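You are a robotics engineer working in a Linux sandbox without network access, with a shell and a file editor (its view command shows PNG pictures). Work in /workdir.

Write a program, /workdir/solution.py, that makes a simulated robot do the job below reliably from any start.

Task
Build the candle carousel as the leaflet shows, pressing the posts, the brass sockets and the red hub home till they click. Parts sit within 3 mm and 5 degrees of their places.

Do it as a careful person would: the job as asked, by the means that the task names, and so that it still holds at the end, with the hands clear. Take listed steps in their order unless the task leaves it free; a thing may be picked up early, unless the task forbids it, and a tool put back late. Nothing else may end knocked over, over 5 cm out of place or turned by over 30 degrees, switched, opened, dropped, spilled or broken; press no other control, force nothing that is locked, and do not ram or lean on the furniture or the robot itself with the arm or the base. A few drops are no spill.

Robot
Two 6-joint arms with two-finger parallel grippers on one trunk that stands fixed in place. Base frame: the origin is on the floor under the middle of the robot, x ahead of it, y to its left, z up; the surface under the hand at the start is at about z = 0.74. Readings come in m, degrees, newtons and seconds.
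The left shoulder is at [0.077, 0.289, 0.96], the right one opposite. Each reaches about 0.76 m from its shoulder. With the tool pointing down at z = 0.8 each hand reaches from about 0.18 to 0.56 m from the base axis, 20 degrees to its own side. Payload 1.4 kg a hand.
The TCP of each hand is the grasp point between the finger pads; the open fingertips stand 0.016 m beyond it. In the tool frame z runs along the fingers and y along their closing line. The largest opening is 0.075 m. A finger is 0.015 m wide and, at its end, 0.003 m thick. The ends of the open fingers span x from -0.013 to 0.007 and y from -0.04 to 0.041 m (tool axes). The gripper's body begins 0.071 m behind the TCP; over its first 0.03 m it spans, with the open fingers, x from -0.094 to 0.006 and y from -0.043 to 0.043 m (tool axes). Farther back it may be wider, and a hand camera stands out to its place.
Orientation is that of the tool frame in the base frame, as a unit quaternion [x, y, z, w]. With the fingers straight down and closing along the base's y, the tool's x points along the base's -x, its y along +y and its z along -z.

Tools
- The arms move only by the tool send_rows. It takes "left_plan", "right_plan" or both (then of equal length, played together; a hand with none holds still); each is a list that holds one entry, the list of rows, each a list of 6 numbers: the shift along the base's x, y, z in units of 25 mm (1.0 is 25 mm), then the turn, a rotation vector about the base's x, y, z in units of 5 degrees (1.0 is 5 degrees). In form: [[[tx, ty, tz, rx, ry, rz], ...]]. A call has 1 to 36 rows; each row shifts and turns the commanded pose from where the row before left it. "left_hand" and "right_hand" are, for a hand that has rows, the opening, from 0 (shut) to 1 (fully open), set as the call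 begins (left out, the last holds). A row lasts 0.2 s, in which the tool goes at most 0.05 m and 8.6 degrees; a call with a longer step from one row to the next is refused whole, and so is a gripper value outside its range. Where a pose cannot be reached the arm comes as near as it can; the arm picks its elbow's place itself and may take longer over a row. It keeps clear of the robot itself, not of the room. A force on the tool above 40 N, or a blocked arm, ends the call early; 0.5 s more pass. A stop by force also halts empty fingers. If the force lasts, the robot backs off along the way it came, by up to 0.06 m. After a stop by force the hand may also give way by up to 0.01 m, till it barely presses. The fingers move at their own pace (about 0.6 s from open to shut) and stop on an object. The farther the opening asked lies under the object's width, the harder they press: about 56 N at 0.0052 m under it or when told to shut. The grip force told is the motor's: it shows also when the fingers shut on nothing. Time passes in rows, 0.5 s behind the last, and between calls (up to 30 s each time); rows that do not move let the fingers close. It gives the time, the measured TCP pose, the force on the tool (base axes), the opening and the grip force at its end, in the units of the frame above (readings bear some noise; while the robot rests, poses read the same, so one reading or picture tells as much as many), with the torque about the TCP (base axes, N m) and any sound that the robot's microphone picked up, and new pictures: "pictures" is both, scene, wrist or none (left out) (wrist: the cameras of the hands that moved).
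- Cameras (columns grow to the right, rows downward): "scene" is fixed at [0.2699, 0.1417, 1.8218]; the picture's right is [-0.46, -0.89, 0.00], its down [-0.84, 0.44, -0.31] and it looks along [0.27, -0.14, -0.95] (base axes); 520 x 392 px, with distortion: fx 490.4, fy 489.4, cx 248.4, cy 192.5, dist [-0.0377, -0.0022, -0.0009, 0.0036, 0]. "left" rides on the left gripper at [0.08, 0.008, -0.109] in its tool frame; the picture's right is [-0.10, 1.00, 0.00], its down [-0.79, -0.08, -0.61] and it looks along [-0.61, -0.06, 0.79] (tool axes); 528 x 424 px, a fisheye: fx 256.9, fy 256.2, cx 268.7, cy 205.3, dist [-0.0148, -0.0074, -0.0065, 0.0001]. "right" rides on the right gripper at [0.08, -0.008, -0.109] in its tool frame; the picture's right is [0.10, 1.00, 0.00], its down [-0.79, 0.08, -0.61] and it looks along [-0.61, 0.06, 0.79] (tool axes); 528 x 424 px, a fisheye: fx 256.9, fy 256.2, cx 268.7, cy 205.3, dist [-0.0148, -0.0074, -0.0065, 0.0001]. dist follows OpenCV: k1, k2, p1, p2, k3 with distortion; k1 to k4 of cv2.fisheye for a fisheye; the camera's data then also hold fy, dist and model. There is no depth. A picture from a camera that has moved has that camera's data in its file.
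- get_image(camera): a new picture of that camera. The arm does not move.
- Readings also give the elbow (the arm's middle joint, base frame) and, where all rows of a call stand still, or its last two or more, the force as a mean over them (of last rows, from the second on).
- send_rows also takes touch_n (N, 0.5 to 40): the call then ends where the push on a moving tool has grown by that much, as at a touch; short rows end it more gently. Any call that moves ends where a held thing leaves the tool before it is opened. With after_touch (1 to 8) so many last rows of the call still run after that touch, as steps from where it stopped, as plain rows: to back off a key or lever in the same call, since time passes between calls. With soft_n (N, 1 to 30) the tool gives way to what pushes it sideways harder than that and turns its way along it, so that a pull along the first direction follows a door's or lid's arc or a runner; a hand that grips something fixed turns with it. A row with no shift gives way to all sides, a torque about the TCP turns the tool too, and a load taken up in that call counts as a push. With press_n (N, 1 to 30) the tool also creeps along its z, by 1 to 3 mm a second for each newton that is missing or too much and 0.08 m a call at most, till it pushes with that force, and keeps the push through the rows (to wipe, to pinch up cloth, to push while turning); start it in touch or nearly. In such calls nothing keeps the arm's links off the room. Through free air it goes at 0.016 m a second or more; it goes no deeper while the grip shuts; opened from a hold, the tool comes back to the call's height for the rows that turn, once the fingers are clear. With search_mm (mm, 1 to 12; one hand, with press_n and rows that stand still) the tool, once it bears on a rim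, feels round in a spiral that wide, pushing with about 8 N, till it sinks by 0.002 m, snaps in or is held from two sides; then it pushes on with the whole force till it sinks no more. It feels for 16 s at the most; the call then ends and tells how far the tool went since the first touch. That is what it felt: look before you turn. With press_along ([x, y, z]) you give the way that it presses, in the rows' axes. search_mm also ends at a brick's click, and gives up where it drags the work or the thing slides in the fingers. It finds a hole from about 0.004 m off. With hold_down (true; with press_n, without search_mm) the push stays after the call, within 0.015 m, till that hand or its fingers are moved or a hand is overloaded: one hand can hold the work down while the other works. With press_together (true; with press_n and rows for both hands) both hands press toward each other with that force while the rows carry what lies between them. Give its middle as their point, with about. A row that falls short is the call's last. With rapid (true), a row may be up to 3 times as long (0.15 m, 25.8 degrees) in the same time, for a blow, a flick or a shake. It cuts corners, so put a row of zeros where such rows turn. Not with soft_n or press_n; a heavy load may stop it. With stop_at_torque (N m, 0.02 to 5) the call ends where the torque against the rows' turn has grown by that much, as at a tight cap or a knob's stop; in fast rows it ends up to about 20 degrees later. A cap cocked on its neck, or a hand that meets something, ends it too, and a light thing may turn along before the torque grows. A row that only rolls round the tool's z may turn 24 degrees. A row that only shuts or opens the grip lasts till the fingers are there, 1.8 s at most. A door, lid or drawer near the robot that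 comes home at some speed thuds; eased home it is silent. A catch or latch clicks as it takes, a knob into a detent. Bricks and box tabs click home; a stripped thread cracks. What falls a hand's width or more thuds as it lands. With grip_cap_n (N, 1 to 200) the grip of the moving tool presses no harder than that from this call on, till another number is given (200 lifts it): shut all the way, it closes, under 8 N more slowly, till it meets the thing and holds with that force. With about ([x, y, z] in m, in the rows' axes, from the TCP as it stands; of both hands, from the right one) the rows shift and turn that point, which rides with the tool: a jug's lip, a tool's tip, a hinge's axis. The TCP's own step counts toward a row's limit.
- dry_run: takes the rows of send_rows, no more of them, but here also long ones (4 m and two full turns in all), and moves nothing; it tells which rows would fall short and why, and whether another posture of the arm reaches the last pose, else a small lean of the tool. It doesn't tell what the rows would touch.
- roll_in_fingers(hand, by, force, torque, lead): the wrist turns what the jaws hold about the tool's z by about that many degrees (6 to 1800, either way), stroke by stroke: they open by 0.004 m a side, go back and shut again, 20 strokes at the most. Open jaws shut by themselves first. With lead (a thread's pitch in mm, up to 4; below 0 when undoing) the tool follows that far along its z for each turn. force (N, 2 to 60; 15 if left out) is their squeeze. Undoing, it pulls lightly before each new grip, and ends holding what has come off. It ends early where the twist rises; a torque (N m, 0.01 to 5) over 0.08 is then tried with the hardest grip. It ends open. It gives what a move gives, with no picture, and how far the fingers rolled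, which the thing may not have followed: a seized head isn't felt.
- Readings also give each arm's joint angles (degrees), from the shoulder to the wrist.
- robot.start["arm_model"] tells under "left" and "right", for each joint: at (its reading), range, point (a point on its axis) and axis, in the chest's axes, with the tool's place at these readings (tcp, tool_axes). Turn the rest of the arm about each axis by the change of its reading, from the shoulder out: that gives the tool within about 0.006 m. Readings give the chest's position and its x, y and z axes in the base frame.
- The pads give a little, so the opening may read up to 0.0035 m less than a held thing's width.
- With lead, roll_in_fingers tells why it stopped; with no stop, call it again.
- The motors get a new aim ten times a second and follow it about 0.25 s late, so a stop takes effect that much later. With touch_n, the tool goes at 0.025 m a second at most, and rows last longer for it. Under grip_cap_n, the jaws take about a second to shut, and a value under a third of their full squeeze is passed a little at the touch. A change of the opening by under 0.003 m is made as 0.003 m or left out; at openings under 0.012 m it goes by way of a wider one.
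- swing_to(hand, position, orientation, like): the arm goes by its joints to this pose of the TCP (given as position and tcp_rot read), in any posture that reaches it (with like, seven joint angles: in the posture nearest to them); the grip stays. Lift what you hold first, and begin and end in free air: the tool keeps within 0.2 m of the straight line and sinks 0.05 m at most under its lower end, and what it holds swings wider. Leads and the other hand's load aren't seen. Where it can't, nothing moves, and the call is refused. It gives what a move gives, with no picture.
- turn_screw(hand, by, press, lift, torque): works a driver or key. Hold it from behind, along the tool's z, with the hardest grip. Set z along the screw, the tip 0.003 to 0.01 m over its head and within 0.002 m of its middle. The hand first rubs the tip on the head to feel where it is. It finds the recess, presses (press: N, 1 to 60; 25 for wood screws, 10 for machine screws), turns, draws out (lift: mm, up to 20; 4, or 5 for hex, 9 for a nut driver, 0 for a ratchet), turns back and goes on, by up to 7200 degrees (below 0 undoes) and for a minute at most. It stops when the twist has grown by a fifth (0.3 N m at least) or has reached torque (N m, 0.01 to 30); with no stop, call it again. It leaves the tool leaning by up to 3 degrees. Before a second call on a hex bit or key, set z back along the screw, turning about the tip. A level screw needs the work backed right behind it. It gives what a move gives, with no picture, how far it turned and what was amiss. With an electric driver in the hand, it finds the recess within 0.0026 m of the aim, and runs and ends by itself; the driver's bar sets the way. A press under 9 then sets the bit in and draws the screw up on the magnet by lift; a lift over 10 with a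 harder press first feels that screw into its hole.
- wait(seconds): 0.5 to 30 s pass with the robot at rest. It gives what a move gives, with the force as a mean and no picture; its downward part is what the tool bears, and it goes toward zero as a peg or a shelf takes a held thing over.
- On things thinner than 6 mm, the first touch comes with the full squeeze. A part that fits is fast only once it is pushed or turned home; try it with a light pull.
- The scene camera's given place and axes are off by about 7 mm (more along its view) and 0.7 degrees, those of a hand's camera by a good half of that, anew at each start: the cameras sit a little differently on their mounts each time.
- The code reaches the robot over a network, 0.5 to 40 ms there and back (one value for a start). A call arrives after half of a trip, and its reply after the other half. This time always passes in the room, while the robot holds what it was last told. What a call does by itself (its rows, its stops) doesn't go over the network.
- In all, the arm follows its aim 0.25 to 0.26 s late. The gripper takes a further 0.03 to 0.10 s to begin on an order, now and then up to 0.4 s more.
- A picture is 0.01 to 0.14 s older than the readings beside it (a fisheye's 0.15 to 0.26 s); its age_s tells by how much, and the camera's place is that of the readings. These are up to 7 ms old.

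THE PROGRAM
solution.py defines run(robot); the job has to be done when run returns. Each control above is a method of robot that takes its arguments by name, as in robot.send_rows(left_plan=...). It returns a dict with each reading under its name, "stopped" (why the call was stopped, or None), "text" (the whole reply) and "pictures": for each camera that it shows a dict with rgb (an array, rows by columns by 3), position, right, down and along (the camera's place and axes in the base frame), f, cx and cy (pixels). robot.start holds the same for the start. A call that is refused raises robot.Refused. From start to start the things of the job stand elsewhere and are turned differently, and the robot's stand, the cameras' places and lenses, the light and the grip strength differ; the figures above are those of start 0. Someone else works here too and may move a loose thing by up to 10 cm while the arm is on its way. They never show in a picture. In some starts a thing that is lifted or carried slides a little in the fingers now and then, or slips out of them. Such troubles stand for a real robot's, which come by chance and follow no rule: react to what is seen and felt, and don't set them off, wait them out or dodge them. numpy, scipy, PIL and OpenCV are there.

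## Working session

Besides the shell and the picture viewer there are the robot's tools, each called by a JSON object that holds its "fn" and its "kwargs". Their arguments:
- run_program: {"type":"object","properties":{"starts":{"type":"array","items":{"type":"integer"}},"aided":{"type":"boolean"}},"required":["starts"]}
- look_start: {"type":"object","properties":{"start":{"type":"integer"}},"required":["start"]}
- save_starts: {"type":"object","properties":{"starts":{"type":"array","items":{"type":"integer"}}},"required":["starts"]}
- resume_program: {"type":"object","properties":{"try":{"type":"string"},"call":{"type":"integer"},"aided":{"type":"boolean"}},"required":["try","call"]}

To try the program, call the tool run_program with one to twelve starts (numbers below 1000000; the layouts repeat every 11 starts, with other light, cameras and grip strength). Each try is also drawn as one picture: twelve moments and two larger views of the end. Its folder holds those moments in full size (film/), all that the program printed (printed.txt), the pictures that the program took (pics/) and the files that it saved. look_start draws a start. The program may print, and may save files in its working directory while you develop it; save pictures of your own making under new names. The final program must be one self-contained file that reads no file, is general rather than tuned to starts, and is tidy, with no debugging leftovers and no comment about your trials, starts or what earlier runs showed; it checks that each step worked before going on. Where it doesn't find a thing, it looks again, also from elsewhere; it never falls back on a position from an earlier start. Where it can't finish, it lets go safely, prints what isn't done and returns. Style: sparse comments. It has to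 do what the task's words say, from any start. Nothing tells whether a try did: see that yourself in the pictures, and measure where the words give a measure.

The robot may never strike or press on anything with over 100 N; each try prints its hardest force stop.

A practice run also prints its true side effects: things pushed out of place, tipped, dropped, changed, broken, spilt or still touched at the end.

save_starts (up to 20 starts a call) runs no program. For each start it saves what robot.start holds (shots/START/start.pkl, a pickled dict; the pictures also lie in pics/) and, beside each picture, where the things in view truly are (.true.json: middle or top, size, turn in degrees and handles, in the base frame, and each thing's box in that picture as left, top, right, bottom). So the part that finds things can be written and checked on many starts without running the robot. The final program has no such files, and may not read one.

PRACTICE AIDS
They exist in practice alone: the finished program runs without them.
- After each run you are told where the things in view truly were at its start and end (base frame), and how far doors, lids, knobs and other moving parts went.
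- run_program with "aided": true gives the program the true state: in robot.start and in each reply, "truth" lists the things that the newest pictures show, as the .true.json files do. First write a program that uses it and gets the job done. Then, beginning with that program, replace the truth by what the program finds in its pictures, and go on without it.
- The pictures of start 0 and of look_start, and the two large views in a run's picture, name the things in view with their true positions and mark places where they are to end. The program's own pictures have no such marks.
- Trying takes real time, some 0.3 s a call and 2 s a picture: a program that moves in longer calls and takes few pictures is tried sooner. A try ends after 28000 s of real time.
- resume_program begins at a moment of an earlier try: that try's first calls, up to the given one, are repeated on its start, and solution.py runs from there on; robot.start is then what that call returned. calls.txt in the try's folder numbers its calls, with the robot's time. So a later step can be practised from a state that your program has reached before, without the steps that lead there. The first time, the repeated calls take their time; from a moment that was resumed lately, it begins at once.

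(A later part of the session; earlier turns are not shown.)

```bash
cd /workdir; cat src/70_job.py
```

```text
# ---------------------------------------------------------------- taking and fitting

BEST_PLACE, BEST_YAW = np.array([0.46, -0.01]), 3 * DEG
SPIN_AT = {'tree': np.array([0, 0, 17.5]) * MM, 'vane': np.array([14, 0, 15]) * MM}


def grips_for(kind, pitches=range(24, 62, 4), rolls=(0,), backs=(0,)):
    """Tool poses in a part's frame: as the fingers come, once they have squared the part, and how each is liked."""
    best, options = 28 if kind.press else 38, []
    for (i, at), pitch, roll, back in product(enumerate(kind.grips), pitches, rolls if kind.turns else (0,), backs):
        tool, square = tool_turn(0.0, pitch * DEG) @ pose(-PAD - UP * (kind.back + back * MM)), 90 * round(roll / 90)
        dislike = 0.06 * min(abs(pitch - best), 40) + 0.5 * i + 0.2 * back + 0.04 * abs(roll - square)
        options.append((*(place(*at) @ pose(turn=(r * DEG, 0, 0)) @ tool for r in (roll, square)), -dislike * MM))
    return [np.array(column) for column in zip(*options)]


def lying_grips(kind):
    return grips_for(kind, range(24, 74, 4), (0, -15, 15, -30, 30), (0, 2.5, 5))


class Fitter(Bench):
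    """The handling of one part."""

    def __init__(self, robot):
        super().__init__(robot)
        self.pressed, self.drawn_to, self.refusals = set(), None, 0

    # -------------------------------------------------------- planning

    def rate(self, arm, part, at, grips, rise, fitting=False, press=False, span=60):
        """For each grip, the best of the part's equal turns at a pose: its merit and the part's pose."""
        kind = KINDS[part.kind]
        bearing = heading(at[:3, 3] - arm.chain.points[0]) - heading(at[:3, 0])
        turns = np.array(kind.turns or np.arange(-span, span + 1, 10))
        spots = at @ pose(turn=np.outer(turns * DEG + (0 if kind.turns else bearing), UP))
        tools = (spots[None] @ grips[:, None]).reshape(-1, 4, 4)
        merit, k = np.full(len(tools), -1.0), np.flatnonzero(tools[:, 2, 2] < -0.2)
        if len(k):
            (q, reach), (high, high_reach) = arm.posture(tools[k]), arm.posture(shifted(tools[k], UP * rise))
            commands = q - arm.error(q)
            reach = np.min([reach, high_reach, (arm.leeway(commands) / (2 * MM) + 1) * DEG], 0)
            ease = -0.003 * np.abs(q[:, 4] - np.pi / 2) - 0.008 * ramp(high[:, 2], 60 * DEG, 20 * DEG)
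            if fitting:
                # A stretched arm cannot be moved finely.
                reach = np.minimum(reach, q[:, 2] - (22 if part.kind == 'vane' else 37) * DEG)
            if press:
                # The command of a hard push lies far beyond the tool.
                reach = np.minimum(reach, 72 * DEG - q[:, 3])
                ease -= 0.4 * np.maximum(0.012 - arm.leeway(commands + arm.give(arm.chain.jacobian(q), -28 * UP)), 0)
            ease -= 0.005 * ramp(reach, 12 * DEG, 3 * DEG)
            k, q, high, ease = (a[reach > 3 * DEG] for a in (k, q, high, ease))
        if len(k):
            with left_out(part, self.fence):
                gaps = [arm.room(q + (high - q) * t, kind.opening, cap=0.016) for t in (0, 0.5, 1)]
            merit[k] = ease + np.min(gaps, 0) + 0.3 * np.mean(gaps, 0)
        merit = merit.reshape(len(grips), -1)
        points = apply(inverse(grips), np.vstack([s.balls[:, :3] for s in part.solids]))
        own = np.min([s.distance(points).min(1) for s in arm.solids], 0)
        return np.minimum(merit.max(1), own + 0.005), spots[merit.argmax(1)]

    def plan(self, arm, part, goal, press=False):
        """The grip, in the part's frame, that leaves most room both where the part is and at its goal; and that room."""
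        kind, lying = KINDS[part.kind], part.pose()[2, 2] < 0.97
        (grips, held, liking), span = (lying_grips(kind), 180) if lying else (grips_for(kind), 60)
        taking, spots = self.rate(arm, part, part.pose(), grips, 0.03, span=span)
        fitting, k = np.full(len(grips), -1.0), (taking >= -5 * MM) & (overhang(part, held) < (0 if press else 1))
        k[taking.argmax()] |= not k.any()
        fitting[k] = self.rate(arm, part, goal, held[k], kind.depth + 0.015, True, press)[0]
        taking = np.minimum(taking, 4 * MM if lying else 1)
        i = (np.minimum(taking, fitting) + 0.2 * (taking + fitting) + liking).argmax()
        note('plan', part.kind, i, taking[i] * 1000, fitting[i] * 1000)
        return inverse(part.pose()) @ spots[i] @ grips[i], min(taking[i], fitting[i])

    def firm(self, part):
        return overhang(part, inverse(part.local())) < 2.5 * MM

    def aim(self, arm, part, host, seat):
        """The seat, turned to suit the grip that the hand has; None if no turn suits it."""
        kind, grip = KINDS[part.kind], inverse(part.local())
        ahead = place(yaw=0 if kind.turns else -heading(-grip[:3, 0]) / DEG)
        press = kind.press and host.rides_on(self.base)
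        merit, spots = self.rate(arm, part, host.pose() @ seat, (ahead @ grip)[None], kind.depth + 0.015, True, press)
        note('aim', merit * 1000, grip[2, 0])
        # The camera has to see the part from the side.
        if merit[0] > -6 * MM and grip[2, 0] < -0.1 and (self.firm(part) or not press):
            return inverse(host.pose()) @ spots[0] @ ahead

    def way_in(self, arm, poses):
        """Postures for these tool poses, led by the roomy one from which a straight line goes to the first."""
        q, reach = arm.posture(np.array(poses))
        if reach.min() < -2 * DEG:
            raise Trouble(f'the {arm.side} arm cannot reach that far')
        return np.vstack([arm.way_out(q[0], arm.room), q])

    # -------------------------------------------------------- taking

    def grasp(self, arm, part, grip):
        kind, home = KINDS[part.kind], self.root(part)
        fallen = home is part and not self.stands(part)

        def above(height):
            return shifted(part.pose() @ grip, UP * height)

        arm.withdraw()
        arm.set_width(kind.opening)
        self.go(arm, self.way_in(arm, [above(0.022), above(0)]))
        self.look(arm.side, part)
        seen = self.shares.get(part, 0.4)
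        arm.line(above(0.022))
        self.look(arm.side, part)
        if max(seen, self.shares.get(part, 0.5)) < (0.45 if fallen else 0.3):
            self.lose(part)
            raise Trouble(f'the {part.kind} is not in its place')
        arm.settle(above(0.02), PAD, np.array([1, 1, 0.2, 0.05, 0.05, 0.05]), 2 * MM)
        arm.line(above(0.001), 0.03)
        for height in (0, 1.5 * MM, 3 * MM):
            self.look(arm.side, part)
            arm.settle(above(height), PAD, np.array([1, 1, 0.7, 0.04, 0.04, 0.04]), 1 * MM)
            note('grip miss', arm.miss(above(0), PAD) * U)
            held = inverse(arm.pose()) @ part.pose()
            arm.set_width(0)
            note('width', arm.width)
            if abs(arm.width + MM - kind.width) < (3 * MM if home is not part else 0.5 * kind.width + 2 * MM):
                break
            arm.set_width(kind.opening)
            home.loosen(spread(2, 0, 0, 1))
            if fallen:
                self.lose(part)
            if fallen or height > 2 * MM:
                raise Trouble(f'the {part.kind} was not gripped')
        # The pads centre the part and square it to themselves.
        spot = min((np.array(at[:3]) * MM for at in kind.grips), key=lambda at: norm(at - apply(grip, PAD)))
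        across = np.round(0.72 * grip[:3, 1]) if kind.turns else held[1, :3] * [1, 1, 0]
        square = pose(turn=np.cross(held[:3, :3] @ unit(across), [0, 1, 0])) @ held
        part.put(arm, shifted(square, apply(held, spot) * [1, 0, 1] - apply(square, spot)),
                 spread(0, 0, 0, 3 * (part.kind in HOLE_PERIOD)))
        self.slide(part)
        self.refusals = 0
        if home is not part:
            home.loosen(spread(2, 0, 0, 1))

    def draw_vane(self, arm, part, seat):
        """Eases a vane's peg out of the rack. A drooping vane jams there, so its blade is raised first."""
        rack, start, peg = self.things['rack'], arm.pose(), part.pose() @ place(z=-8)
        for tilt in (3, 4.5, 2, 3.5, 5.5):
            upright = peg @ pose(turn=(0, -tilt * DEG, 0)) @ inverse(peg) @ start
            arm.line(shifted(upright, UP * MM), 0.01, free=False)
            arm.line(shifted(upright, UP * 0.013), 0.015, free=False)
            saved, spot = self.world.save(), apply(inverse(rack.pose()), peg[:3, 3])
            rack.loosen(spread(3, 4, 2, 2))
            self.fit(self.shot(arm.side), rack.group())
            rise = apply(rack.pose(), spot)[2] - peg[2, 3]
            self.world.restore(saved)
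            note('drawn', tilt, rise * 1000, arm.miss(upright, PAD) * U)
            if rise < 4 * MM:
                return
            arm.line(start, 0.015, free=False)
        self.release(arm, part, rack, seat)
        raise Trouble('the vane sticks in the rack')

    def take(self, arm, part, grip):
        source, seat = part.parent, part.local()
        self.grasp(arm, part, grip)
        height = arm.pose()[2, 3] + max(0.032, (KINDS[part.kind].depth + 0.01) * source.rides_on(self.base))
        if source is self.things['rack']:
            self.draw_vane(arm, part, seat)
        arm.line(shifted(arm.pose(), UP * (height - arm.pose()[2, 3])), 0.03, free=False)
        self.look(arm.side, part)
        note('in hand', self.world.x[part.k] * U, self.shares.get(part))

    # -------------------------------------------------------- fitting

    def jostle(self, host, amount=1.0):
        """Allows for the host's having been touched."""
        self.root(host).loosen(spread(1, 0, 0, 0.5) * amount)
        if host.rides_on(self.turntable):
            self.turntable.loosen(spread(0.2, 0, 0.4, 3) * amount)

    def release(self, arm, part, host, seat):
        kind = KINDS[part.kind]
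        part.put(host, seat, spread(0.5, 3, 2, 4 if part.kind in HOLE_PERIOD or kind.turns else 0))
        arm.set_width(kind.opening)
        self.jostle(host, 2)
        arm.line(shifted(arm.pose(), UP * 0.032), 0.04)

    def insert(self, arm, part, host, seat):
        kind, building = KINDS[part.kind], host.rides_on(self.base)
        weights, press = np.array([1, 1, 0, 0.015, 0.015, kind.lever]), kind.press and building

        def goal(height):
            return shifted(host.pose() @ seat, UP * height) @ inverse(part.local())

        def tip():
            return apply(part.local(), UP * kind.tip)

        def miss(height):
            return arm.miss(goal(height), tip())

        def look(both):
            self.world.focus = apply(host.pose() @ seat, UP * (kind.tip + kind.depth + 0.005))
            self.look(arm.side, host, part)
            seen = self.shares.get(part, 0)
            if both and watched:
                if part.parent is arm:
                    self.slide(part, 0.4)
                self.look(arm.other.side, host, part)
            return max(seen, self.shares.get(part, 0))

        def hover(gate, height):
            back = arm.fall(tip())[:3] * [1, 1, 0] * min(height, 8 * MM)
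            arm.line(shifted(goal(gate + height), -back), 0.03, free=miss(gate)[2] < -2 * MM)

        def line_up(gate, bias):
            for i in range(5):
                look(both=i % 2 == 0)
                off = miss(gate - 0.7 * MM)
                aside = norm((off + arm.fall(tip()) * off[2] + np.r_[bias, 0, 0, 0]) * weights)
                note('hover', off * U, aside * 1000)
                if aside > 5 * MM or norm(off[3:5]) > 2.5 * DEG or not 1.5 * MM < -off[2] < 10 * MM:
                    hover(gate, 13 * MM)
                    hover(gate, 5 * MM)
                    continue
                arm.settle(shifted(goal(gate - 0.7 * MM), bias), tip(), weights, 0.45 * MM, falling=True)
                if aside < 1.1 * MM:
                    break
            off = miss(gate)
            return -0.012 < off[2] < 0 and norm((off + arm.fall(tip()) * off[2])[:2]) < 3.5 * MM

        def enter(gate):
            note('aligned', (miss(gate) + arm.fall(tip()) * (miss(gate)[2] - 0.7 * MM)) * U, miss(gate)[2] * 1000)
            arm.dip(tip(), (4.5 if gate == kind.gates[-1] else 9) * MM - miss(gate)[2])
            note('dip', miss(gate) * U)
            if miss(gate)[2] < 3 * MM and self.firm(part):
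                arm.wiggle(tip())
                note('wiggle', miss(gate) * U)
            for force in (19, 27) if press else (8,):
                if (1 if force > 20 else 0) * MM < miss(gate)[2] < 3.5 * MM and self.firm(part) and not arm.clicked:
                    arm.push(tip(), force)
                    note('pushed', miss(gate) * U)
            self.jostle(host)
            return arm.clicked or miss(gate)[2] > 3.5 * MM

        def pass_gate(gate):
            for attempt in range(7):
                hover(gate, 5 * MM)
                bias = (0.5 + 0.15 * attempt) * MM * (attempt > 1) * np.array([np.cos(2.4 * attempt), np.sin(2.4 * attempt), 0])
                if line_up(gate, bias) and enter(gate):
                    return
                self.slide(part, 0.4)
                arm.line(shifted(arm.pose(), UP * max(miss(gate)[2] + 0.012, 0)), 0.03, free=False)
                if press and not self.firm(part):
                    break
            raise Trouble(f'the {part.kind} does not go in')

        def bring_home():
            if not arm.clicked:
                arm.line(goal(-1.5 * MM), 0.015, free=False)
            note('down', miss(0) * U)
            for force in (19, 25, 30, 35) if press else ():
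                if not arm.clicked:
                    arm.push(tip(), force)
            for _ in range(2):
                if not press and miss(0)[2] < -1 * MM:
                    arm.wiggle(tip())
            note('seated', miss(0) * U, self.world.x[part.k] * U)
            if not arm.clicked and miss(0)[2] < -(2 if press else 3.5) * MM:
                raise Trouble(f'the {part.kind} does not go home')

        way = self.way_in(arm, [goal(h) for h in (kind.depth + 0.015, 0, max(kind.depth + 0.015, 0.032), kind.depth + 0.005)])
        mouth = apply(host.pose() @ seat, UP * (kind.tip + kind.depth))
        marks = mouth + np.array([(0, 0, 2), (0, 0, 6), (12, 0, 8), (-12, 0, 8), (0, 12, 8), (0, -12, 8)]) * MM
        watched = self.watch(arm.other, marks, part, way)
        self.go(arm, way)
        self.slide(part, 0.5)
        look(both=False)
        if norm(miss(kind.depth + 0.015)[:3]) > 0.02:
            arm.line(goal(kind.depth + 0.015))
            look(both=False)
        arm.clicked = False
        try:
            for gate in kind.gates:
                pass_gate(gate)
            # A part that has slid to the fingertips would be squeezed out by a push; it is gripped anew from its hole.
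            if self.firm(part) or not press:
                bring_home()
        except Trouble:
            if not (press and arm.clicked):
                self.refusals += 1
                raise
        if press and (arm.clicked or self.firm(part)):
            self.pressed.add(part)
        self.release(arm, part, host, seat)
        seen = look(both=True)
        note('placed', part.kind, self.world.x[part.k] * U, seen, part.pose()[:3, 3] * 1000)
        if seen < 0.35 and not (press and arm.clicked):
            self.lose(part)

    def sits(self, part, host, holes):
        """Whether a part is seen to sit in one of these places, and was pressed home if it has to be."""
        if not part.known or part.parent is not host:
            return False
        if KINDS[part.kind].press:
            return part in self.pressed
        T = part.local()
        return any(norm(T[:3, 3] - np.array(hole[:3]) * MM) < 3.2 * MM for hole in holes) and T[2, 2] > np.cos(5 * DEG)

    def vacant(self, host, seats, part):
        taken = [b.local()[:3, 3] for b in host.group() if b.parent is host and b is not part]
        return [seat for seat in seats if all(norm((t - seat[:3, 3])[:2]) > 8 * MM or abs(t[2] - seat[2, 3]) > 0.02 for t in taken)]

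    def gaps(self, points, apart_from):
        """How far each point is from all that stands on the table."""
        return np.min([s.distance(apply(inverse(b.pose()), points)) for b in self.world.bodies
                       if b.present() and b.rides_on(self.table) and not b.rides_on(apart_from) for s in b.solids if s.hides], 0)

    # -------------------------------------------------------- turning the work to the hands

    def draw_base(self):
        """Slides the base, by its pin or by a part pressed into it, to where both arms reach all of it well."""
        base, arm, start = self.base, self.arms['right'], self.base.pose()
        if self.drawn_to is not None and norm(start[:3, 3] - self.drawn_to) < 0.03:
            return
        offsets = np.stack(np.meshgrid(*[np.linspace(-0.08, 0.08, 33)] * 2), -1).reshape(-1, 2)
        shifts = np.c_[BEST_PLACE + offsets - start[:2, 3], np.zeros(len(offsets))]
        track = start[:3, 3] + UP * 0.01 + np.linspace(0, 1, 9)[:, None, None] * shifts
        gaps = self.gaps(track, base) - base.solids[0].radius
        cost = norm(offsets * [1.5, 1], axis=1) + 2 * np.maximum(0.04 - gaps[-1], 0) + (gaps.min(0) < min(gaps[0, 0] - MM, 0.012))
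        shift, turn = shifts[cost.argmin()], np.clip(BEST_YAW - wrap(heading(start[:3, 0])), -10 * DEG, 10 * DEG)
        handles = [b for b in base.group() if b.parent is base and b.kind in ('post', 'socket')]
        handles = handles if self.turntable.parent is base else [self.pin]
        if cost.min() < 1 and (norm(shift) > 0.02 or abs(turn) > 8 * DEG):
            end, plans = shifted(start, shift) @ pose(turn=UP * turn), []
            for handle in handles:
                grips = grips_for(KINDS[handle.kind])[0]
                merit, spots = self.rate(arm, handle, handle.pose(), grips, 0.03)
                tools = inverse(start) @ spots @ grips
                q, reach = arm.posture(end @ tools)
                with supposed(base, self.table, self.level(end)), left_out(handle, self.fence):
                    merit = np.where(reach > 3 * DEG, np.minimum(merit, arm.room(q, KINDS[handle.kind].opening)), -1)
                plans.append((merit.max(), handle, tools[merit.argmax()]))
            room, handle, tool = max(plans, key=lambda plan: plan[0])
            note('draw', shift * 1000, turn / DEG, handle.kind, room * 1000)
            if room > 0:
                self.drag(arm, handle, inverse(handle.local()) @ tool, end)
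        self.drawn_to = base.pose()[:3, 3]

    def drag(self, arm, handle, grip, end):
        base, seat = self.base, handle.local()
        self.grasp(arm, handle, grip)
        hold = inverse(arm.pose()) @ base.pose()
        goal = end @ inverse(hold)
        try:
            arm.line(goal, 0.03, free=False, force=2 * unit(arm.miss(goal, PAD)[:3]))
            arm.send(arm.idle(arm.q)[None])
        finally:
            base.put(self.table, self.level(handle.pose() @ inverse(seat)), spread(4, 0.2, 0.1, 5), seat)
            handle.put(base, seat, spread(0.2, 0.2, 0.3, 0))
        arm.set_width(KINDS[handle.kind].opening)
        arm.line(shifted(arm.pose(), UP * 0.032), 0.04)
        self.look(arm.side, base)
        note('base now', self.world.x[base.k] * U, base.pose()[:3, 3] * 1000, heading(base.pose()[:3, 0]) / DEG)

    def spin(self, arm, host, turn, ideal):
        """Turns the turntable by up to `turn`, with the open fingers either side of a tree or a vane."""
        rotor, handles = self.turntable, [b for b in host.group() if b.parent is host and b.known and b.kind in SPIN_AT]
        if not handles:
            return False
        kind, point = KINDS[handles[0].kind], SPIN_AT[handles[0].kind]
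        opening = kind.width + (0.009 if host is rotor else 0.016)

        def tools(angle, k):
            spots = np.array([apply(h.pose(), point) for h in handles]) - host.pose()[:3, 3]
            yaw = ideal + np.pi * (host is rotor) + share[k] * (wrap(heading(spots[which[k]].T) - ideal) + angle)
            return shifted(tool_turn(yaw, pitch[k]), host.pose()[:3, 3] + apply(pose(turn=UP * angle), spots[which[k]])) @ pose(-PAD)

        radius = norm(apply(handles[0].local(), point)[:2])
        lag = np.sign(turn) * (0.7 * (opening - kind.width) + 2 * MM) / radius
        which, pitch, share = (a.ravel() for a in np.meshgrid(range(len(handles)), np.arange(40, 62, 5) * DEG, (0.3, 0.5, 0.7)))
        alive, least, nominal, reached = np.arange(len(which)), np.ones(len(which)), rotor.nominal, 0
        for angle in np.linspace(0, turn + lag, int(abs(turn + lag) / (6 * DEG)) + 2):
            q, reach = arm.posture(np.concatenate([tools(angle, alive), shifted(tools(angle, alive), UP * 0.025)]))
            rotor.nominal = nominal @ pose(turn=UP * angle)
            with left_out(self.fence):
                gaps = np.where(reach > 4 * DEG, arm.room(q, opening, cap=0.01), -1).reshape(2, -1).min(0)
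            rotor.nominal = nominal
            if gaps.max() < 2 * MM:
                break
            least[alive] = np.minimum(least[alive], gaps)
            alive, reached = alive[gaps >= 2 * MM], angle
        note('spin', turn / DEG, reached / DEG, lag / DEG, least[alive].max() * 1000)
        if abs(reached) < abs(lag) + 12 * DEG:
            return False
        k = alive[[(least[alive] + 0.002 * share[alive]).argmax()]]
        self.park(arm.other)
        arm.withdraw()
        arm.set_width(opening)
        self.go(arm, self.way_in(arm, [shifted(tools(0, k)[0], UP * 0.025)]))
        self.look(arm.side, host)
        arm.line(shifted(tools(0, k)[0], UP * 0.025))
        self.look(arm.side, host)
        arm.settle(shifted(tools(0, k)[0], UP * 0.025), PAD, np.array([1, 1, 0.2, 0.05, 0.05, 0.05]), 1.5 * MM)
        arm.line(tools(0, k)[0], 0.03)
        arm.glide(np.concatenate([tools(reached * t, k) for t in eased(abs(reached) / (25 * DEG))]))
        arm.line(tools(reached - 0.7 * lag, k)[0], 0.02)
        rotor.put(rotor.parent, rotor.local() @ pose(turn=UP * (reached - lag)), spread(0.3, 0.3, 0.5, 7))
        self.jostle(host)
        arm.line(shifted(arm.pose(), UP * 0.028), 0.04)
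        self.look(arm.side, host)
        note('spun', self.world.x[rotor.k] * U)
        return True

    def present(self, arm, part, host, holes):
        """Turns one of the empty holes to where the arm reaches it well, and gives its seat."""
        if len(holes) == 1:
            return place(*holes[0])
        if host is self.turntable:
            ideal, slack, limit = heading(self.base.pose()[:3, 0]) + 175 * DEG, 35 * DEG, 60 * DEG
        else:
            ideal, slack, limit = heading(host.pose()[:3, 3] - arm.chain.points[0]) - 8 * DEG, 15 * DEG, 40 * DEG
        seats = self.vacant(host, [place(*hole) for hole in holes], part)
        for spins_left in range(3 * (part.parent is not arm), -1, -1):
            turns = np.array([wrap(ideal - heading(host.pose()[:3, :3] @ (s[:3, 3] * [1, 1, 0]))) for s in seats])
            i = (np.abs(turns) - 0.3 * turns * (np.abs(turns) > limit)).argmin()
            note('present', turns / DEG)
            if abs(turns[i]) < slack or not spins_left or not self.spin(arm, host, turns[i], ideal):
                return seats[i]
```

```bash
cd /workdir; cat src/80_run.py; cat dev/wrap.py; cat dev/mk.sh
```

```text
# ---------------------------------------------------------------- the job

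def resting(part, down):
    """The pose in which a part lies over the origin with this direction of its own pointing down."""
    down = unit(np.array(down, float))
    T = pose(turn=unit(np.cross(down, -UP) + [0, 1e-6, 0]) * np.arccos(-down[2]))
    corners = apply(T, part.corners())
    return shifted(T, -np.r_[(corners.min(0) + corners.max(0))[:2] / 2, corners[:, 2].min()])


class Job(Fitter):
    """The leaflet's steps, and what to do when one of them goes wrong."""

    def __init__(self, robot):
        super().__init__(robot)
        self.fitted = set()

    def steps(self):
        """Each part, what it goes on, and the places open to it."""
        stock, base = self.stock, self.base
        return [*[(part, base, [hole]) for part, hole in zip(stock['post'], POST_HOLES)],
                (self.turntable, base, [(0, 0, 26.6)]),
                *[(part, self.turntable, TREE_HOLES) for part in stock['tree']],
                (self.things['bar'], base, [(0, 0, 152.6)]),
                *[(part, base, [hole]) for part, hole in zip(stock['socket'], SOCKET_HOLES)],
                *[(part, socket, [(0, 0, 5.4)]) for part, socket in zip(stock['candle'], stock['socket'])],
                (self.hub, self.turntable, [(0, 0, 153.5)]),
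                *[(part, self.hub, VANE_HOLES) for part in stock['vane']]]

    def free_slots(self, part):
        """The empty places for such a part in the tray or the rack, the nearest first."""
        holder, seats = self.slots.get(part.kind, (self.table, []))
        seats = sorted(self.vacant(holder, seats, part), key=lambda s: norm((holder.pose() @ s - part.pose())[:3, 3]))
        return [(holder, seat) for seat in seats]

    def load(self, arm):
        return next((b for b in self.world.bodies if b.parent is arm and b.kind in KINDS), None)

    # -------------------------------------------------------- finding a fallen part

    def guesses(self, part, shots, middle, radius):
        """Poses on the table in which the pictures suggest that a part lies, the likeliest first."""
        region, found = middle[[0, 0, 1, 1]] + radius * np.array([-1, 1, -1, 1]), []
        for down in KINDS[part.kind].rests:
            T = resting(part, down)
            step = np.clip(0.25 / np.abs(apply(T, part.corners())[:, :2]).max(), 4, 15)
            yaws = np.arange(0, 360, step) if abs(T[2, 2]) < 0.99 or KINDS[part.kind].turns else [0]
            found += [guess for shot in shots for guess in shot.candidates(part, T, region, yaws)]
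        return [T for _, T in sorted(found, key=lambda guess: -guess[0])]

    def weigh(self, part, shots, least):
        """Fits a part to the pictures, one after the other. Tells how much they speak for it."""
        results = []
        for shot in sorted(shots, key=lambda shot: norm((shot.camera.pose() - part.pose())[:3, 3])):
            part.loosen(spread(0.7, 0.7, 0, 0))
            results += shot.match([part])
        shares, counts = np.transpose(results)
        note('guess', part.parent.kind, part.pose()[:3, 3] * 1000, part.pose()[:3, 2], shares, counts)
        apart = part.parent is not self.table or self.gaps(apply(part.pose(), part.corners().mean(0)[None]), part)[0] > 0
        return (shares - least) @ np.sqrt(counts) - 0.3 if apart else -np.inf

    def discover(self, part, shots, seats, poses, least):
        """Tries these seats and these poses on the table against the pictures, and keeps the best if it is good enough."""
        saved, centre, tried = self.world.save(), part.corners().mean(0), []
        for parent, nominal in seats + [(self.table, inverse(self.table.pose()) @ T) for T in poses[:40]]:
            about = pose(centre, -Rotation.from_matrix(nominal[:3, :3]).as_rotvec())
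            part.put(parent, nominal, *((spread(5, 2.5, 9, 14), about) if parent is self.table else (spread(0.5, 3, 2, 3), None)))
            tried.append((self.weigh(part, shots, least), parent is not self.table, self.world.save()))
            self.world.restore(saved)
        best = 0, saved
        for _, seated, state in sorted(tried, key=lambda t: -t[0] - 9 * t[1])[:len(seats) + 8]:
            self.world.restore(state)
            if part.kind in HOLE_PERIOD and part.pose()[2, 2] > 0.99:
                turn = max((shot.best_turn(part, HOLE_PERIOD[part.kind]) for shot in shots), key=lambda t: t[1])[0]
                part.put(part.parent, part.local() @ place(yaw=turn), spread(1, 1, 1, 4))
            doubt = spread(1, 1, 3, 3) * (not seated), pose(centre)
            part.loosen(*doubt)
            merit = self.weigh(part, shots, least - 0.06 * seated)
            if merit > best[0]:
                part.loosen(*doubt)
                best = merit, self.world.save()
        self.world.restore(best[1])
        note('discovered', part.known, best[0], part.parent.kind, part.pose()[:3, 3] * 1000, part.pose()[:3, 2])
        return part.known

    def seek(self, part, host, holes):
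        """Looks for a lost part, first from where the hands are, and checks each lead closely from three sides."""
        seats = self.free_slots(part) + [(host, s) for s in self.vacant(host, [place(*hole) for hole in holes], part)]
        last, centre, dismissed = ground(self.world, part.pose()[None, :3, 3])[0], part.corners().mean(0), []
        for i, offset in enumerate([None, (0, 0), (0.08, 0.1), (0.08, -0.1), (-0.08, -0.1), (-0.08, 0.1), (0, 0.24), (0, -0.24)]):
            for arm in self.arms.values() if i > 1 else ():
                self.park(arm)
            shots = self.peer_at(last + [*offset, 0], part, wide=True) if offset else [self.scan(side) for side in self.arms]
            shots.append(self.scan('scene'))
            poses = [T for T in self.guesses(part, shots, last, 0.25 + 0.03 * i)
                     if all(norm(apply(T, centre) - lead) > 0.025 for lead in dismissed)]
            if self.discover(part, shots, seats, poses, 0.45):
                lead, shots, first = apply(part.pose(), centre), [], part.pose()
                self.lose(part)
                for _ in range(3):
                    shots += self.peer_at(lead, part, shots)
                near = [(holder, seat) for holder, seat in seats if norm(apply(holder.pose() @ seat, centre) - lead) < 0.04]
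                if shots and self.discover(part, shots, near, [first] + self.guesses(part, shots[:1], lead, 0.035), 0.52):
                    return
                dismissed.append(lead)
        raise Lost(f'the {part.kind} cannot be found')

    # -------------------------------------------------------- laying a part down

    def clear_spot(self, arm, part):
        """A free place on the table that both this arm and the part's own arm reach."""
        points = np.array([(x, y, TABLE) for x in np.arange(0.32, 0.6, 0.02) for y in np.arange(-0.42, 0.43, 0.02)])
        strain = [abs(norm((points - a.chain.points[0])[:, :2], axis=1) - 0.38) for a in (arm, self.arms[KINDS[part.kind].side])]
        wanted = 0.06 + np.ptp(part.corners(), axis=0).max() / 2
        return points[(np.minimum(self.gaps(points + UP * 0.01, part), wanted) - 0.3 * np.max(strain, 0)).argmax()]

    def rests_at(self, part, spot):
        return np.array([pose(spot, UP * yaw * DEG) @ resting(part, down) for down in KINDS[part.kind].rests for yaw in range(0, 360, 30)])

    def layings(self, arm, part, grip, rests, count):
        """Postures that set a part down in, or else near to, one of these rests; and how far each is off, the least first."""
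        off = np.linspace(0, 1, count) ** 2 * 130 * DEG
        T, middle = rests[RANDOM.integers(len(rests), size=count)], part.corners().mean(0)
        if not KINDS[part.kind].turns:
            T = T @ pose(turn=np.outer(RANDOM.uniform(-np.pi, np.pi, count), UP))
        T = T @ pose(middle, unit(RANDOM.standard_normal((count, 3))) * off[:, None]) @ pose(-middle)
        hand = np.vstack([arm.corners(), *[f.corners() + (0, s * (KINDS[part.kind].width / 2 + 4 * MM), 0)
                                           for f, s in zip(arm.fingers, (-1, 1))]])
        lowest, hand_lowest = apply(T, part.corners())[..., 2].min(1), apply(T @ grip, hand)[..., 2].min(1) + MM
        tools = shifted(T @ grip, np.outer(TABLE - np.minimum(lowest, hand_lowest), UP))
        k = (tools[:, 2, 2] < -0.3) & (lowest - hand_lowest < 0.012 + 0.006 * off)
        if not k.any():
            return np.zeros((0, 6)), off[k]
        q, reach = arm.posture(tools[k])
        free = (reach > 8 * DEG) & (arm.leeway(q) > 0.012)
        return q[free], off[k][free]

    def lay(self, arm, part, rests):
        opening = arm.width + 0.01
        q = self.layings(arm, part, inverse(part.local()), rests, 3000)[0][:200]
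        with left_out(part):
            q = q[arm.room(q, opening, floor=0) > 6 * MM] if len(q) else q
        if not len(q):
            raise Trouble(f'there is no room to lay the {part.kind} down')
        goal = arm.chain.forward(q[0])[0]
        self.go(arm, self.way_in(arm, [shifted(goal, UP * 0.035), goal]))
        arm.line(shifted(goal, UP * 0.015))
        arm.line(goal, 0.02, free=False)
        self.lose(part)
        arm.set_width(opening)
        arm.line(shifted(arm.pose(), UP * 0.02 - arm.pose()[:3, 2] * 0.03), 0.04)
        arm.line(shifted(arm.pose(), UP * 0.03))

    def put_down(self, arm, part):
        """Returns a held part to the tray or the rack, or else to the table."""
        for holder, seat in self.free_slots(part) if self.refusals < 4 else ():
            seat = self.aim(arm, part, holder, seat)
            if seat is not None:
                return self.insert(arm, part, holder, seat)
        self.lay(arm, part, self.rests_at(part, self.clear_spot(arm, part))[:12])

    def turn_over(self, part, goals):
        """Picks a fallen part up any way it can be had, and lays it so that it can be gripped for one of these goals."""
        kind = KINDS[part.kind]
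        own, grips, held = self.arms[kind.side], *lying_grips(kind)[:2]
        grips = grips[np.max([self.rate(own, part, T, held, kind.depth + 0.015, True)[0] for T in goals], 0) > 2 * MM]
        coming, held, liking = grips_for(kind, range(-180, 180, 15), range(-180, 180, 15), (0, 4))
        for arm in (own, own.other) if len(grips) else ():
            merit, spots = self.rate(arm, part, part.pose(), coming, 0.03, span=180)
            k = np.argsort(-np.minimum(merit, 4 * MM) - liking)[:60]
            k = k[merit[k] > max(min(merit.max(), 4 * MM) - 3 * MM, -3 * MM)]
            if len(k):
                rests = self.rests_at(part, self.clear_spot(arm, part))
                rooms = np.array([min(self.rate(own, part, T, grips, 0.03, span=180)[0].max(), 4 * MM) for T in rests])
                rests = rests[rooms >= rooms.max() - MM]
                off = [self.layings(arm, part, grip, rests, 400)[1].min(initial=np.pi) for grip in held[k]]
                i = k[np.argmin(np.array(off) - 100 * (np.minimum(merit, 4 * MM) + liking)[k])]
                note('turn over', arm.side, merit[i] * 1000, len(rests), rooms.max() * 1000, min(off) / DEG)
                self.take(arm, part, inverse(part.pose()) @ spots[i] @ coming[i])
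                return self.lay(arm, part, rests)
        raise Trouble(f'the {part.kind} lies where it cannot be gripped')

    # -------------------------------------------------------- one step

    def fetch(self, arm, part, goal):
        """Takes a part in a grip that suits its goal, or else brings it to where such a grip can be had."""
        press, slots = KINDS[part.kind].press, self.free_slots(part)
        grip, room = self.plan(arm, part, goal, press)
        by_way_of = None
        for holder, seat in slots:
            if room < 2 * MM:
                with supposed(part, holder, seat):
                    onward = self.plan(arm, part, goal, press)[1]
                other_grip, there = self.plan(arm, part, holder.pose() @ seat) if onward > room + 2 * MM else (None, -1)
                if min(onward, there) > room + 2 * MM:
                    grip, room, by_way_of = other_grip, min(onward, there), (holder, seat)
        if room < -MM and part.parent is self.table:
            return self.turn_over(part, [goal] + [holder.pose() @ seat for holder, seat in slots[:1]])
        if room < -5 * MM:
            raise NoRoom(f'there is no room to fit the {part.kind}')
        self.take(arm, part, grip)
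        seat = by_way_of and self.aim(arm, part, *by_way_of)
        if seat is not None:
            self.insert(arm, part, by_way_of[0], seat)

    def fit_part(self, index):
        for turn in range(7):
            part, host, holes = self.steps()[index]
            arm = self.arms[KINDS[part.kind].side]
            if not part.known:
                self.seek(part, host, holes)
            if self.sits(part, host, holes):
                return self.fitted.add(part)
            if part.parent is arm and self.refusals < 2:
                seat = self.aim(arm, part, host, self.present(arm, part, host, holes))
                if seat is not None:
                    self.insert(arm, part, host, seat)
                    continue
            if part.parent in self.arms.values():
                self.put_down(part.parent, part)
                continue
            self.draw_base()
            seat = self.present(arm, part, host, holes)
            try:
                self.fetch(arm, part, host.pose() @ seat)
            except NoRoom:
                # Another part of the kind goes first, which frees a place to move this one to.
                queue = self.stock.get(part.kind, [part])
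                at = queue.index(part)
                if at + 1 == len(queue) or queue[at + 1] in self.fitted:
                    raise
                queue.insert(at + 1 + turn, queue.pop(at))
        raise Trouble(f'the {part.kind} does not get into its place')

    def recover(self):
        """Gets the hands clear after a mishap and learns anew where everything is."""
        for arm in self.arms.values():
            arm.send(arm.idle(arm.q)[None])
            part = self.load(arm)
            if part and arm.width < 0.4 * KINDS[part.kind].width:
                self.lose(part)
            if arm.gripping and not self.load(arm):
                arm.set_width(arm.width + 0.016)
        for name in self.cameras:
            self.scan(name)
        for arm in self.arms.values():
            arm.withdraw()
        self.survey()

    def persist(self, action, *args):
        for attempts_left in range(9, -1, -1):
            try:
                if attempts_left < 9:
                    self.recover()
                return action(*args)
            except (Trouble, ValueError) as trouble:
                note('TROUBLE', trouble, *[f.name for f in __import__('traceback').extract_tb(trouble.__traceback__)][-3:])
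                if not attempts_left or isinstance(trouble, Lost):
                    raise Trouble(trouble) from trouble

    def inspect(self):
        """Looks the carousel over from both sides and from above, and forgets the loose parts that are not seen there."""
        views = []
        for arm, way in ((self.arms['left'], 1), (self.arms['right'], -1)):
            tools = [shifted(tool_turn(-way * 50 * DEG, 25 * DEG), self.base.pose()[:3, 3] + np.array([-0.8, way, 0]) * away + UP * 0.2)
                     for away in (0.15, 0.18, 0.21)]
            self.view(arm, tools)
        for name in self.cameras:
            self.look(name, self.base)
            views.append(self.shares)
        for part in [p for p in self.fitted if p.kind in ('tree', 'candle', 'vane')]:
            shares = [view[part] for view in views if part in view]
            if len(shares) > 1 and max(shares) < 0.3:
                self.fitted.remove(part)
                self.lose(part)

    def undone(self):
        return [index for index, (part, _, _) in enumerate(self.steps()) if part not in self.fitted]

    def build(self):
        if self.missing:
            self.persist(self.park, self.arms['left'])
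            self.persist(self.survey, 6)
        for _ in range(2):
            for index in self.undone():
                self.persist(self.fit_part, index)
            self.persist(self.inspect)
            if not self.undone():
                return

    def clear_away(self):
        """Lets go of whatever the hands hold and takes them out of the way."""
        for arm in self.arms.values():
            with suppress(Trouble):
                self.persist(lambda: self.load(arm) and self.put_down(arm, self.load(arm)))
            with suppress(Trouble):
                if arm.gripping:
                    arm.set_width(arm.width + 0.016)
                self.persist(self.park, arm)


def run(robot):
    job = Job(robot)
    try:
        job.build()
    except Trouble as trouble:
        print('Gave up:', trouble)
    job.clear_away()
    undone = [job.steps()[index][0].kind for index in job.undone()]
    print('Not fitted: ' + ', '.join(undone) if undone else 'The carousel is built.')


# ---- development wrapper
import sys as _sys, pickle as _pk, time as _tm, os as _os, traceback as _tb, base64 as _b64
_KEYS = ('stopped', 'text', 'taken', 'truth', 'pictures', 'clock', 'wall')
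class _Rec:
    def __init__(s, robot, start):
        s.r = robot; s.start = start; s.Refused = robot.Refused; s.log = [('start', {}, start)]; s.n = 0
    def __getattr__(s, name):
        def f(**k):
            r = getattr(s.r, name)(**k); s.n += 1; r['wall'] = _tm.time()
            s.log.append((name, k, {a: ({c: {x: y for x, y in p.items() if x != 'rgb'} for c, p in b.items()} if a == 'pictures' else b) for a, b in r.items() if a != 'text' or r.get('stopped') or 'reach' in b}))
            if r.get('stopped') or any(k not in _KEYS and not k.startswith(('left', 'right', 'chest')) for k in r): note('REPLY', r.get('stopped'), {k: v for k, v in r.items() if k not in _KEYS and not k.startswith(('left', 'right', 'chest'))})
            return r
        return f
_T0 = _tm.time(); _LOG = []; _SNAP = []; _STATE = []; _CK = {}
def _f(v):
    if isinstance(v, (float, np.floating)): return '%.3g' % v
    if isinstance(v, (list, tuple)): return '[' + ' '.join(_f(a) for a in v) + ']'
    if isinstance(v, np.ndarray): return '[' + ' '.join('%.1f' % a if abs(v).max() > 1.5 else '%.2f' % a for a in v.ravel()) + ']'
    return str(v)
def note(*w):
    if w[0] == 'fit':
        _, shot, bodies, res = w
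        if sum(c for s, c in res) < 1: return
        cam = shot.camera.parent.side if shot.camera.parent else 'scene'
        w = ['  fit', cam, ' '.join('%s:%.2f/%d' % (b.kind[:4], s, c) for b, (s, c) in zip(bodies, res) if c > 0), 's%.1f' % getattr(shot, 'surprise', 0)]
        if hasattr(shot, 'last'):
            o, wt, seen, fit = shot.last; _SNAP.append((REC.n, cam, w[2], (o['uv'] + o['normal'] * fit[:, None]).astype('f2'), wt.astype('f2'), o['plain']))
    _LOG.append('%d %s' % (REC.n, ' '.join(_f(a) for a in w))); open('live.txt', 'a').write(_LOG[-1] + '\n')
def _state(W):
    return [(None if b.parent is None else W.bodies.index(b.parent), b.nominal, b.known) for b in W.bodies]
_match = Shot.match; _QUIET = []; _DISC = []
def _m(s, bodies):
    if _QUIET: return _match(s, bodies)
    W = s.world; first = not _STATE or _STATE[-1][0] != REC.n
    _STATE.append((REC.n, W.bodies.index(s.camera), [W.bodies.index(b) for b in bodies], W.x.copy(), W.P.astype('f4') if first else None,
                   _state(W), [(b.q, b.play, b.width) for b in W.bodies if b.kind == 'hand'], s.camera.balance, W.focus))
    out = _match(s, bodies); _STATE[-1] += (W.x.copy(),)
    return out
Shot.match = _m
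_shot = Bench.shot
def _sh(job, name):
    shot = _shot(job, name); shot.call, shot.name, shot.gains = REC.n, name, shot.camera.balance; return shot
Bench.shot = _sh
_discover = Job.discover
def _dc(job, part, shots, seats, poses, least):
    W = job.world; ix = W.bodies.index
    rec = dict(n=REC.n, part=ix(part), shots=[(s.call, s.name, s.gains, s.camera.nominal if s.camera.kind == 'still' else None) for s in shots], x=W.x.copy(), P=W.P.copy(),
               bodies=_state(W), hands=[(b.q, b.play, b.width) for b in W.bodies if b.kind == 'hand'], seats=[(ix(h), s) for h, s in seats], poses=poses, least=least)
    _QUIET.append(1)
    try: return _discover(job, part, shots, seats, poses, least)
    finally: _QUIET.pop(); rec['result'] = (part.known, ix(part.parent), part.local()); _DISC.append(rec)
Job.discover = _dc
_ARM = ('q', 'play', 'width', 'breakaway', 'command', 'doubt', 'gripping')
_fit_part = Job.fit_part
def _ids(W, bs): return [W.bodies.index(b) for b in bs]
def _fp(job, index):
    W = job.world; global STEP; STEP = index
    if any(c['done'] == index for c in _CK.values()): return _fit_part(job, index)
    _CK[REC.n] = dict(n=REC.n, missing=_ids(W, job.missing), fitted=_ids(W, job.fitted), pressed=_ids(W, job.pressed), stock={k: _ids(W, v) for k, v in job.stock.items()},
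                      drawn_to=job.drawn_to, x=W.x.copy(), P=W.P.copy(), bodies=_state(W), done=index,
                      arms={s: {k: np.copy(getattr(m, k)) if k not in ('width', 'gripping') else getattr(m, k) for k in _ARM} for s, m in job.arms.items()},
                      balance={c: getattr(b, 'balance', None) for c, b in job.cameras.items()}, rnd=RANDOM.bit_generator.state)
    note('STEP', index, job.steps()[index][0].kind, 'cpu %.0f wall %.0f' % (_tm.process_time(), _tm.time() - _T0))
    return _fit_part(job, index)
Job.fit_part = _fp
_init = Job.__init__
def _i(job, robot):
    _init(job, robot)
    if RESUME:
        c, W = RESUME[1], job.world; W.x, W.P = c['x'], c['P']; RANDOM.bit_generator.state = c['rnd']; job.missing = [W.bodies[i] for i in c['missing']]; job.drawn_to = c['drawn_to']
        if 'fitted' in c:
            job.fitted, job.pressed = ({W.bodies[i] for i in c[k]} for k in ('fitted', 'pressed')); job.stock = {k: [W.bodies[i] for i in v] for k, v in c['stock'].items()}
        else:
            job.fitted = {s[0] for s in job.steps()[:c['done']]}; job.pressed = set(job.fitted)
        for b, (p, nom, kn) in zip(W.bodies, c['bodies']): b.parent, b.nominal, b.known = None if p is None else W.bodies[p], nom, kn
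        for s, m in job.arms.items():
            m.__dict__.update(c['arms'][s])
            for f, sg in zip(m.fingers, (-1, 1)): f.nominal = pose((0, sg * m.width / 2, 0))
        for n, b in c['balance'].items():
            if b is not None: job.cameras[n].balance = b
Job.__init__ = _i
RESUME = _pk.loads(_b64.b64decode(RESUME)) if 'RESUME' in globals() else None
_run = run
def run(robot):
    global REC
    REC = _Rec(robot, RESUME[0] if RESUME else robot.start); np.set_printoptions(precision=2, suppress=True, linewidth=190)
    if RESUME: REC.n = RESUME[1]['n']; REC.log += [('', {}, {})] * REC.n
    try: _run(REC)
    except Exception: print(' < '.join(f.name for f in _tb.extract_tb(_sys.exc_info()[2])[::-1][:5]), _tb.format_exc().strip().split('\n')[-1]); open('tb.txt', 'w').write(_tb.format_exc())
    finally:
        for n, v in dict(log=REC.log, snap=_SNAP, state=_STATE, ck=_CK, disc=_DISC).items(): _pk.dump(v, open(n + '.pkl', 'wb'))
        open('notes.txt', 'w').write('\n'.join(_LOG) + '\n'); print('cpu %.0f calls %d' % (_tm.process_time(), REC.n))
# ---- practice only: lets go of a part on purpose, to try the recovery
DROPS = globals().get('DROPS', {}); STEP = None; _RNG = None; _LEFT = {}
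_send = Arm.send
def _sd(arm, commands, **opt):
    global _RNG
    if _RNG is None: _RNG = np.random.default_rng([int(REC.start['pictures']['scene']['rgb'].sum()), globals().get('SEED', 0)])
    part = next((b for b in arm.world.bodies if b.parent is arm and b.kind in KINDS), None)
    frames = [f.name for f in _tb.extract_stack()]
    if part and STEP in DROPS and arm.gripping and len(commands) > 5 and 'drag' not in frames and 'draw_vane' not in frames and 'follow' in frames:
        key = STEP
        if key not in _LEFT: _LEFT[key] = _RNG.uniform(*DROPS[key])
        if 0 <= _LEFT[key] < 1:
            cut = int(2 + _LEFT[key] * (len(commands) - 4)); _LEFT[key] = -1
            _send(arm, commands[:cut]); hand = arm.side + '_hand'
            _send(arm, np.vstack([commands[cut:cut + 2], commands[cut + 1]]), **{hand: min((arm.width + 0.014) / FULL_WIDTH, 1)})
            _send(arm, arm.command[None] + 0, **{hand: min((arm.width + 0.004) / FULL_WIDTH, 1)})
            _send(arm, arm.q[None], **{hand: 0.0}); arm.doubt = 400 * arm.DRIFT
            note('INJECT', part.kind, part.pose()[:3, 3] * 1000, arm.width)
            raise Trouble('injected drop')
        _LEFT[key] -= 1
    return _send(arm, commands, **opt)
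Arm.send = _sd
if DROPS:
    _persist = Job.persist
    def _ps(job, action, *args):
        try: return _persist(job, action, *args)
        except Trouble as t:
            if action != job.fit_part: raise
            note('FAILED', args, t); print('FAILED', args, t); job.fitted.add(job.steps()[args[0]][0])
            for arm in job.arms.values():
                if job.load(arm): job.lose(job.load(arm)); arm.set_width(arm.width + 0.016)
    Job.persist = _ps
cd /workdir; cat src/[1-9]*.py $@ dev/wrap.py > solution.py; python3 -c "import solution"
```

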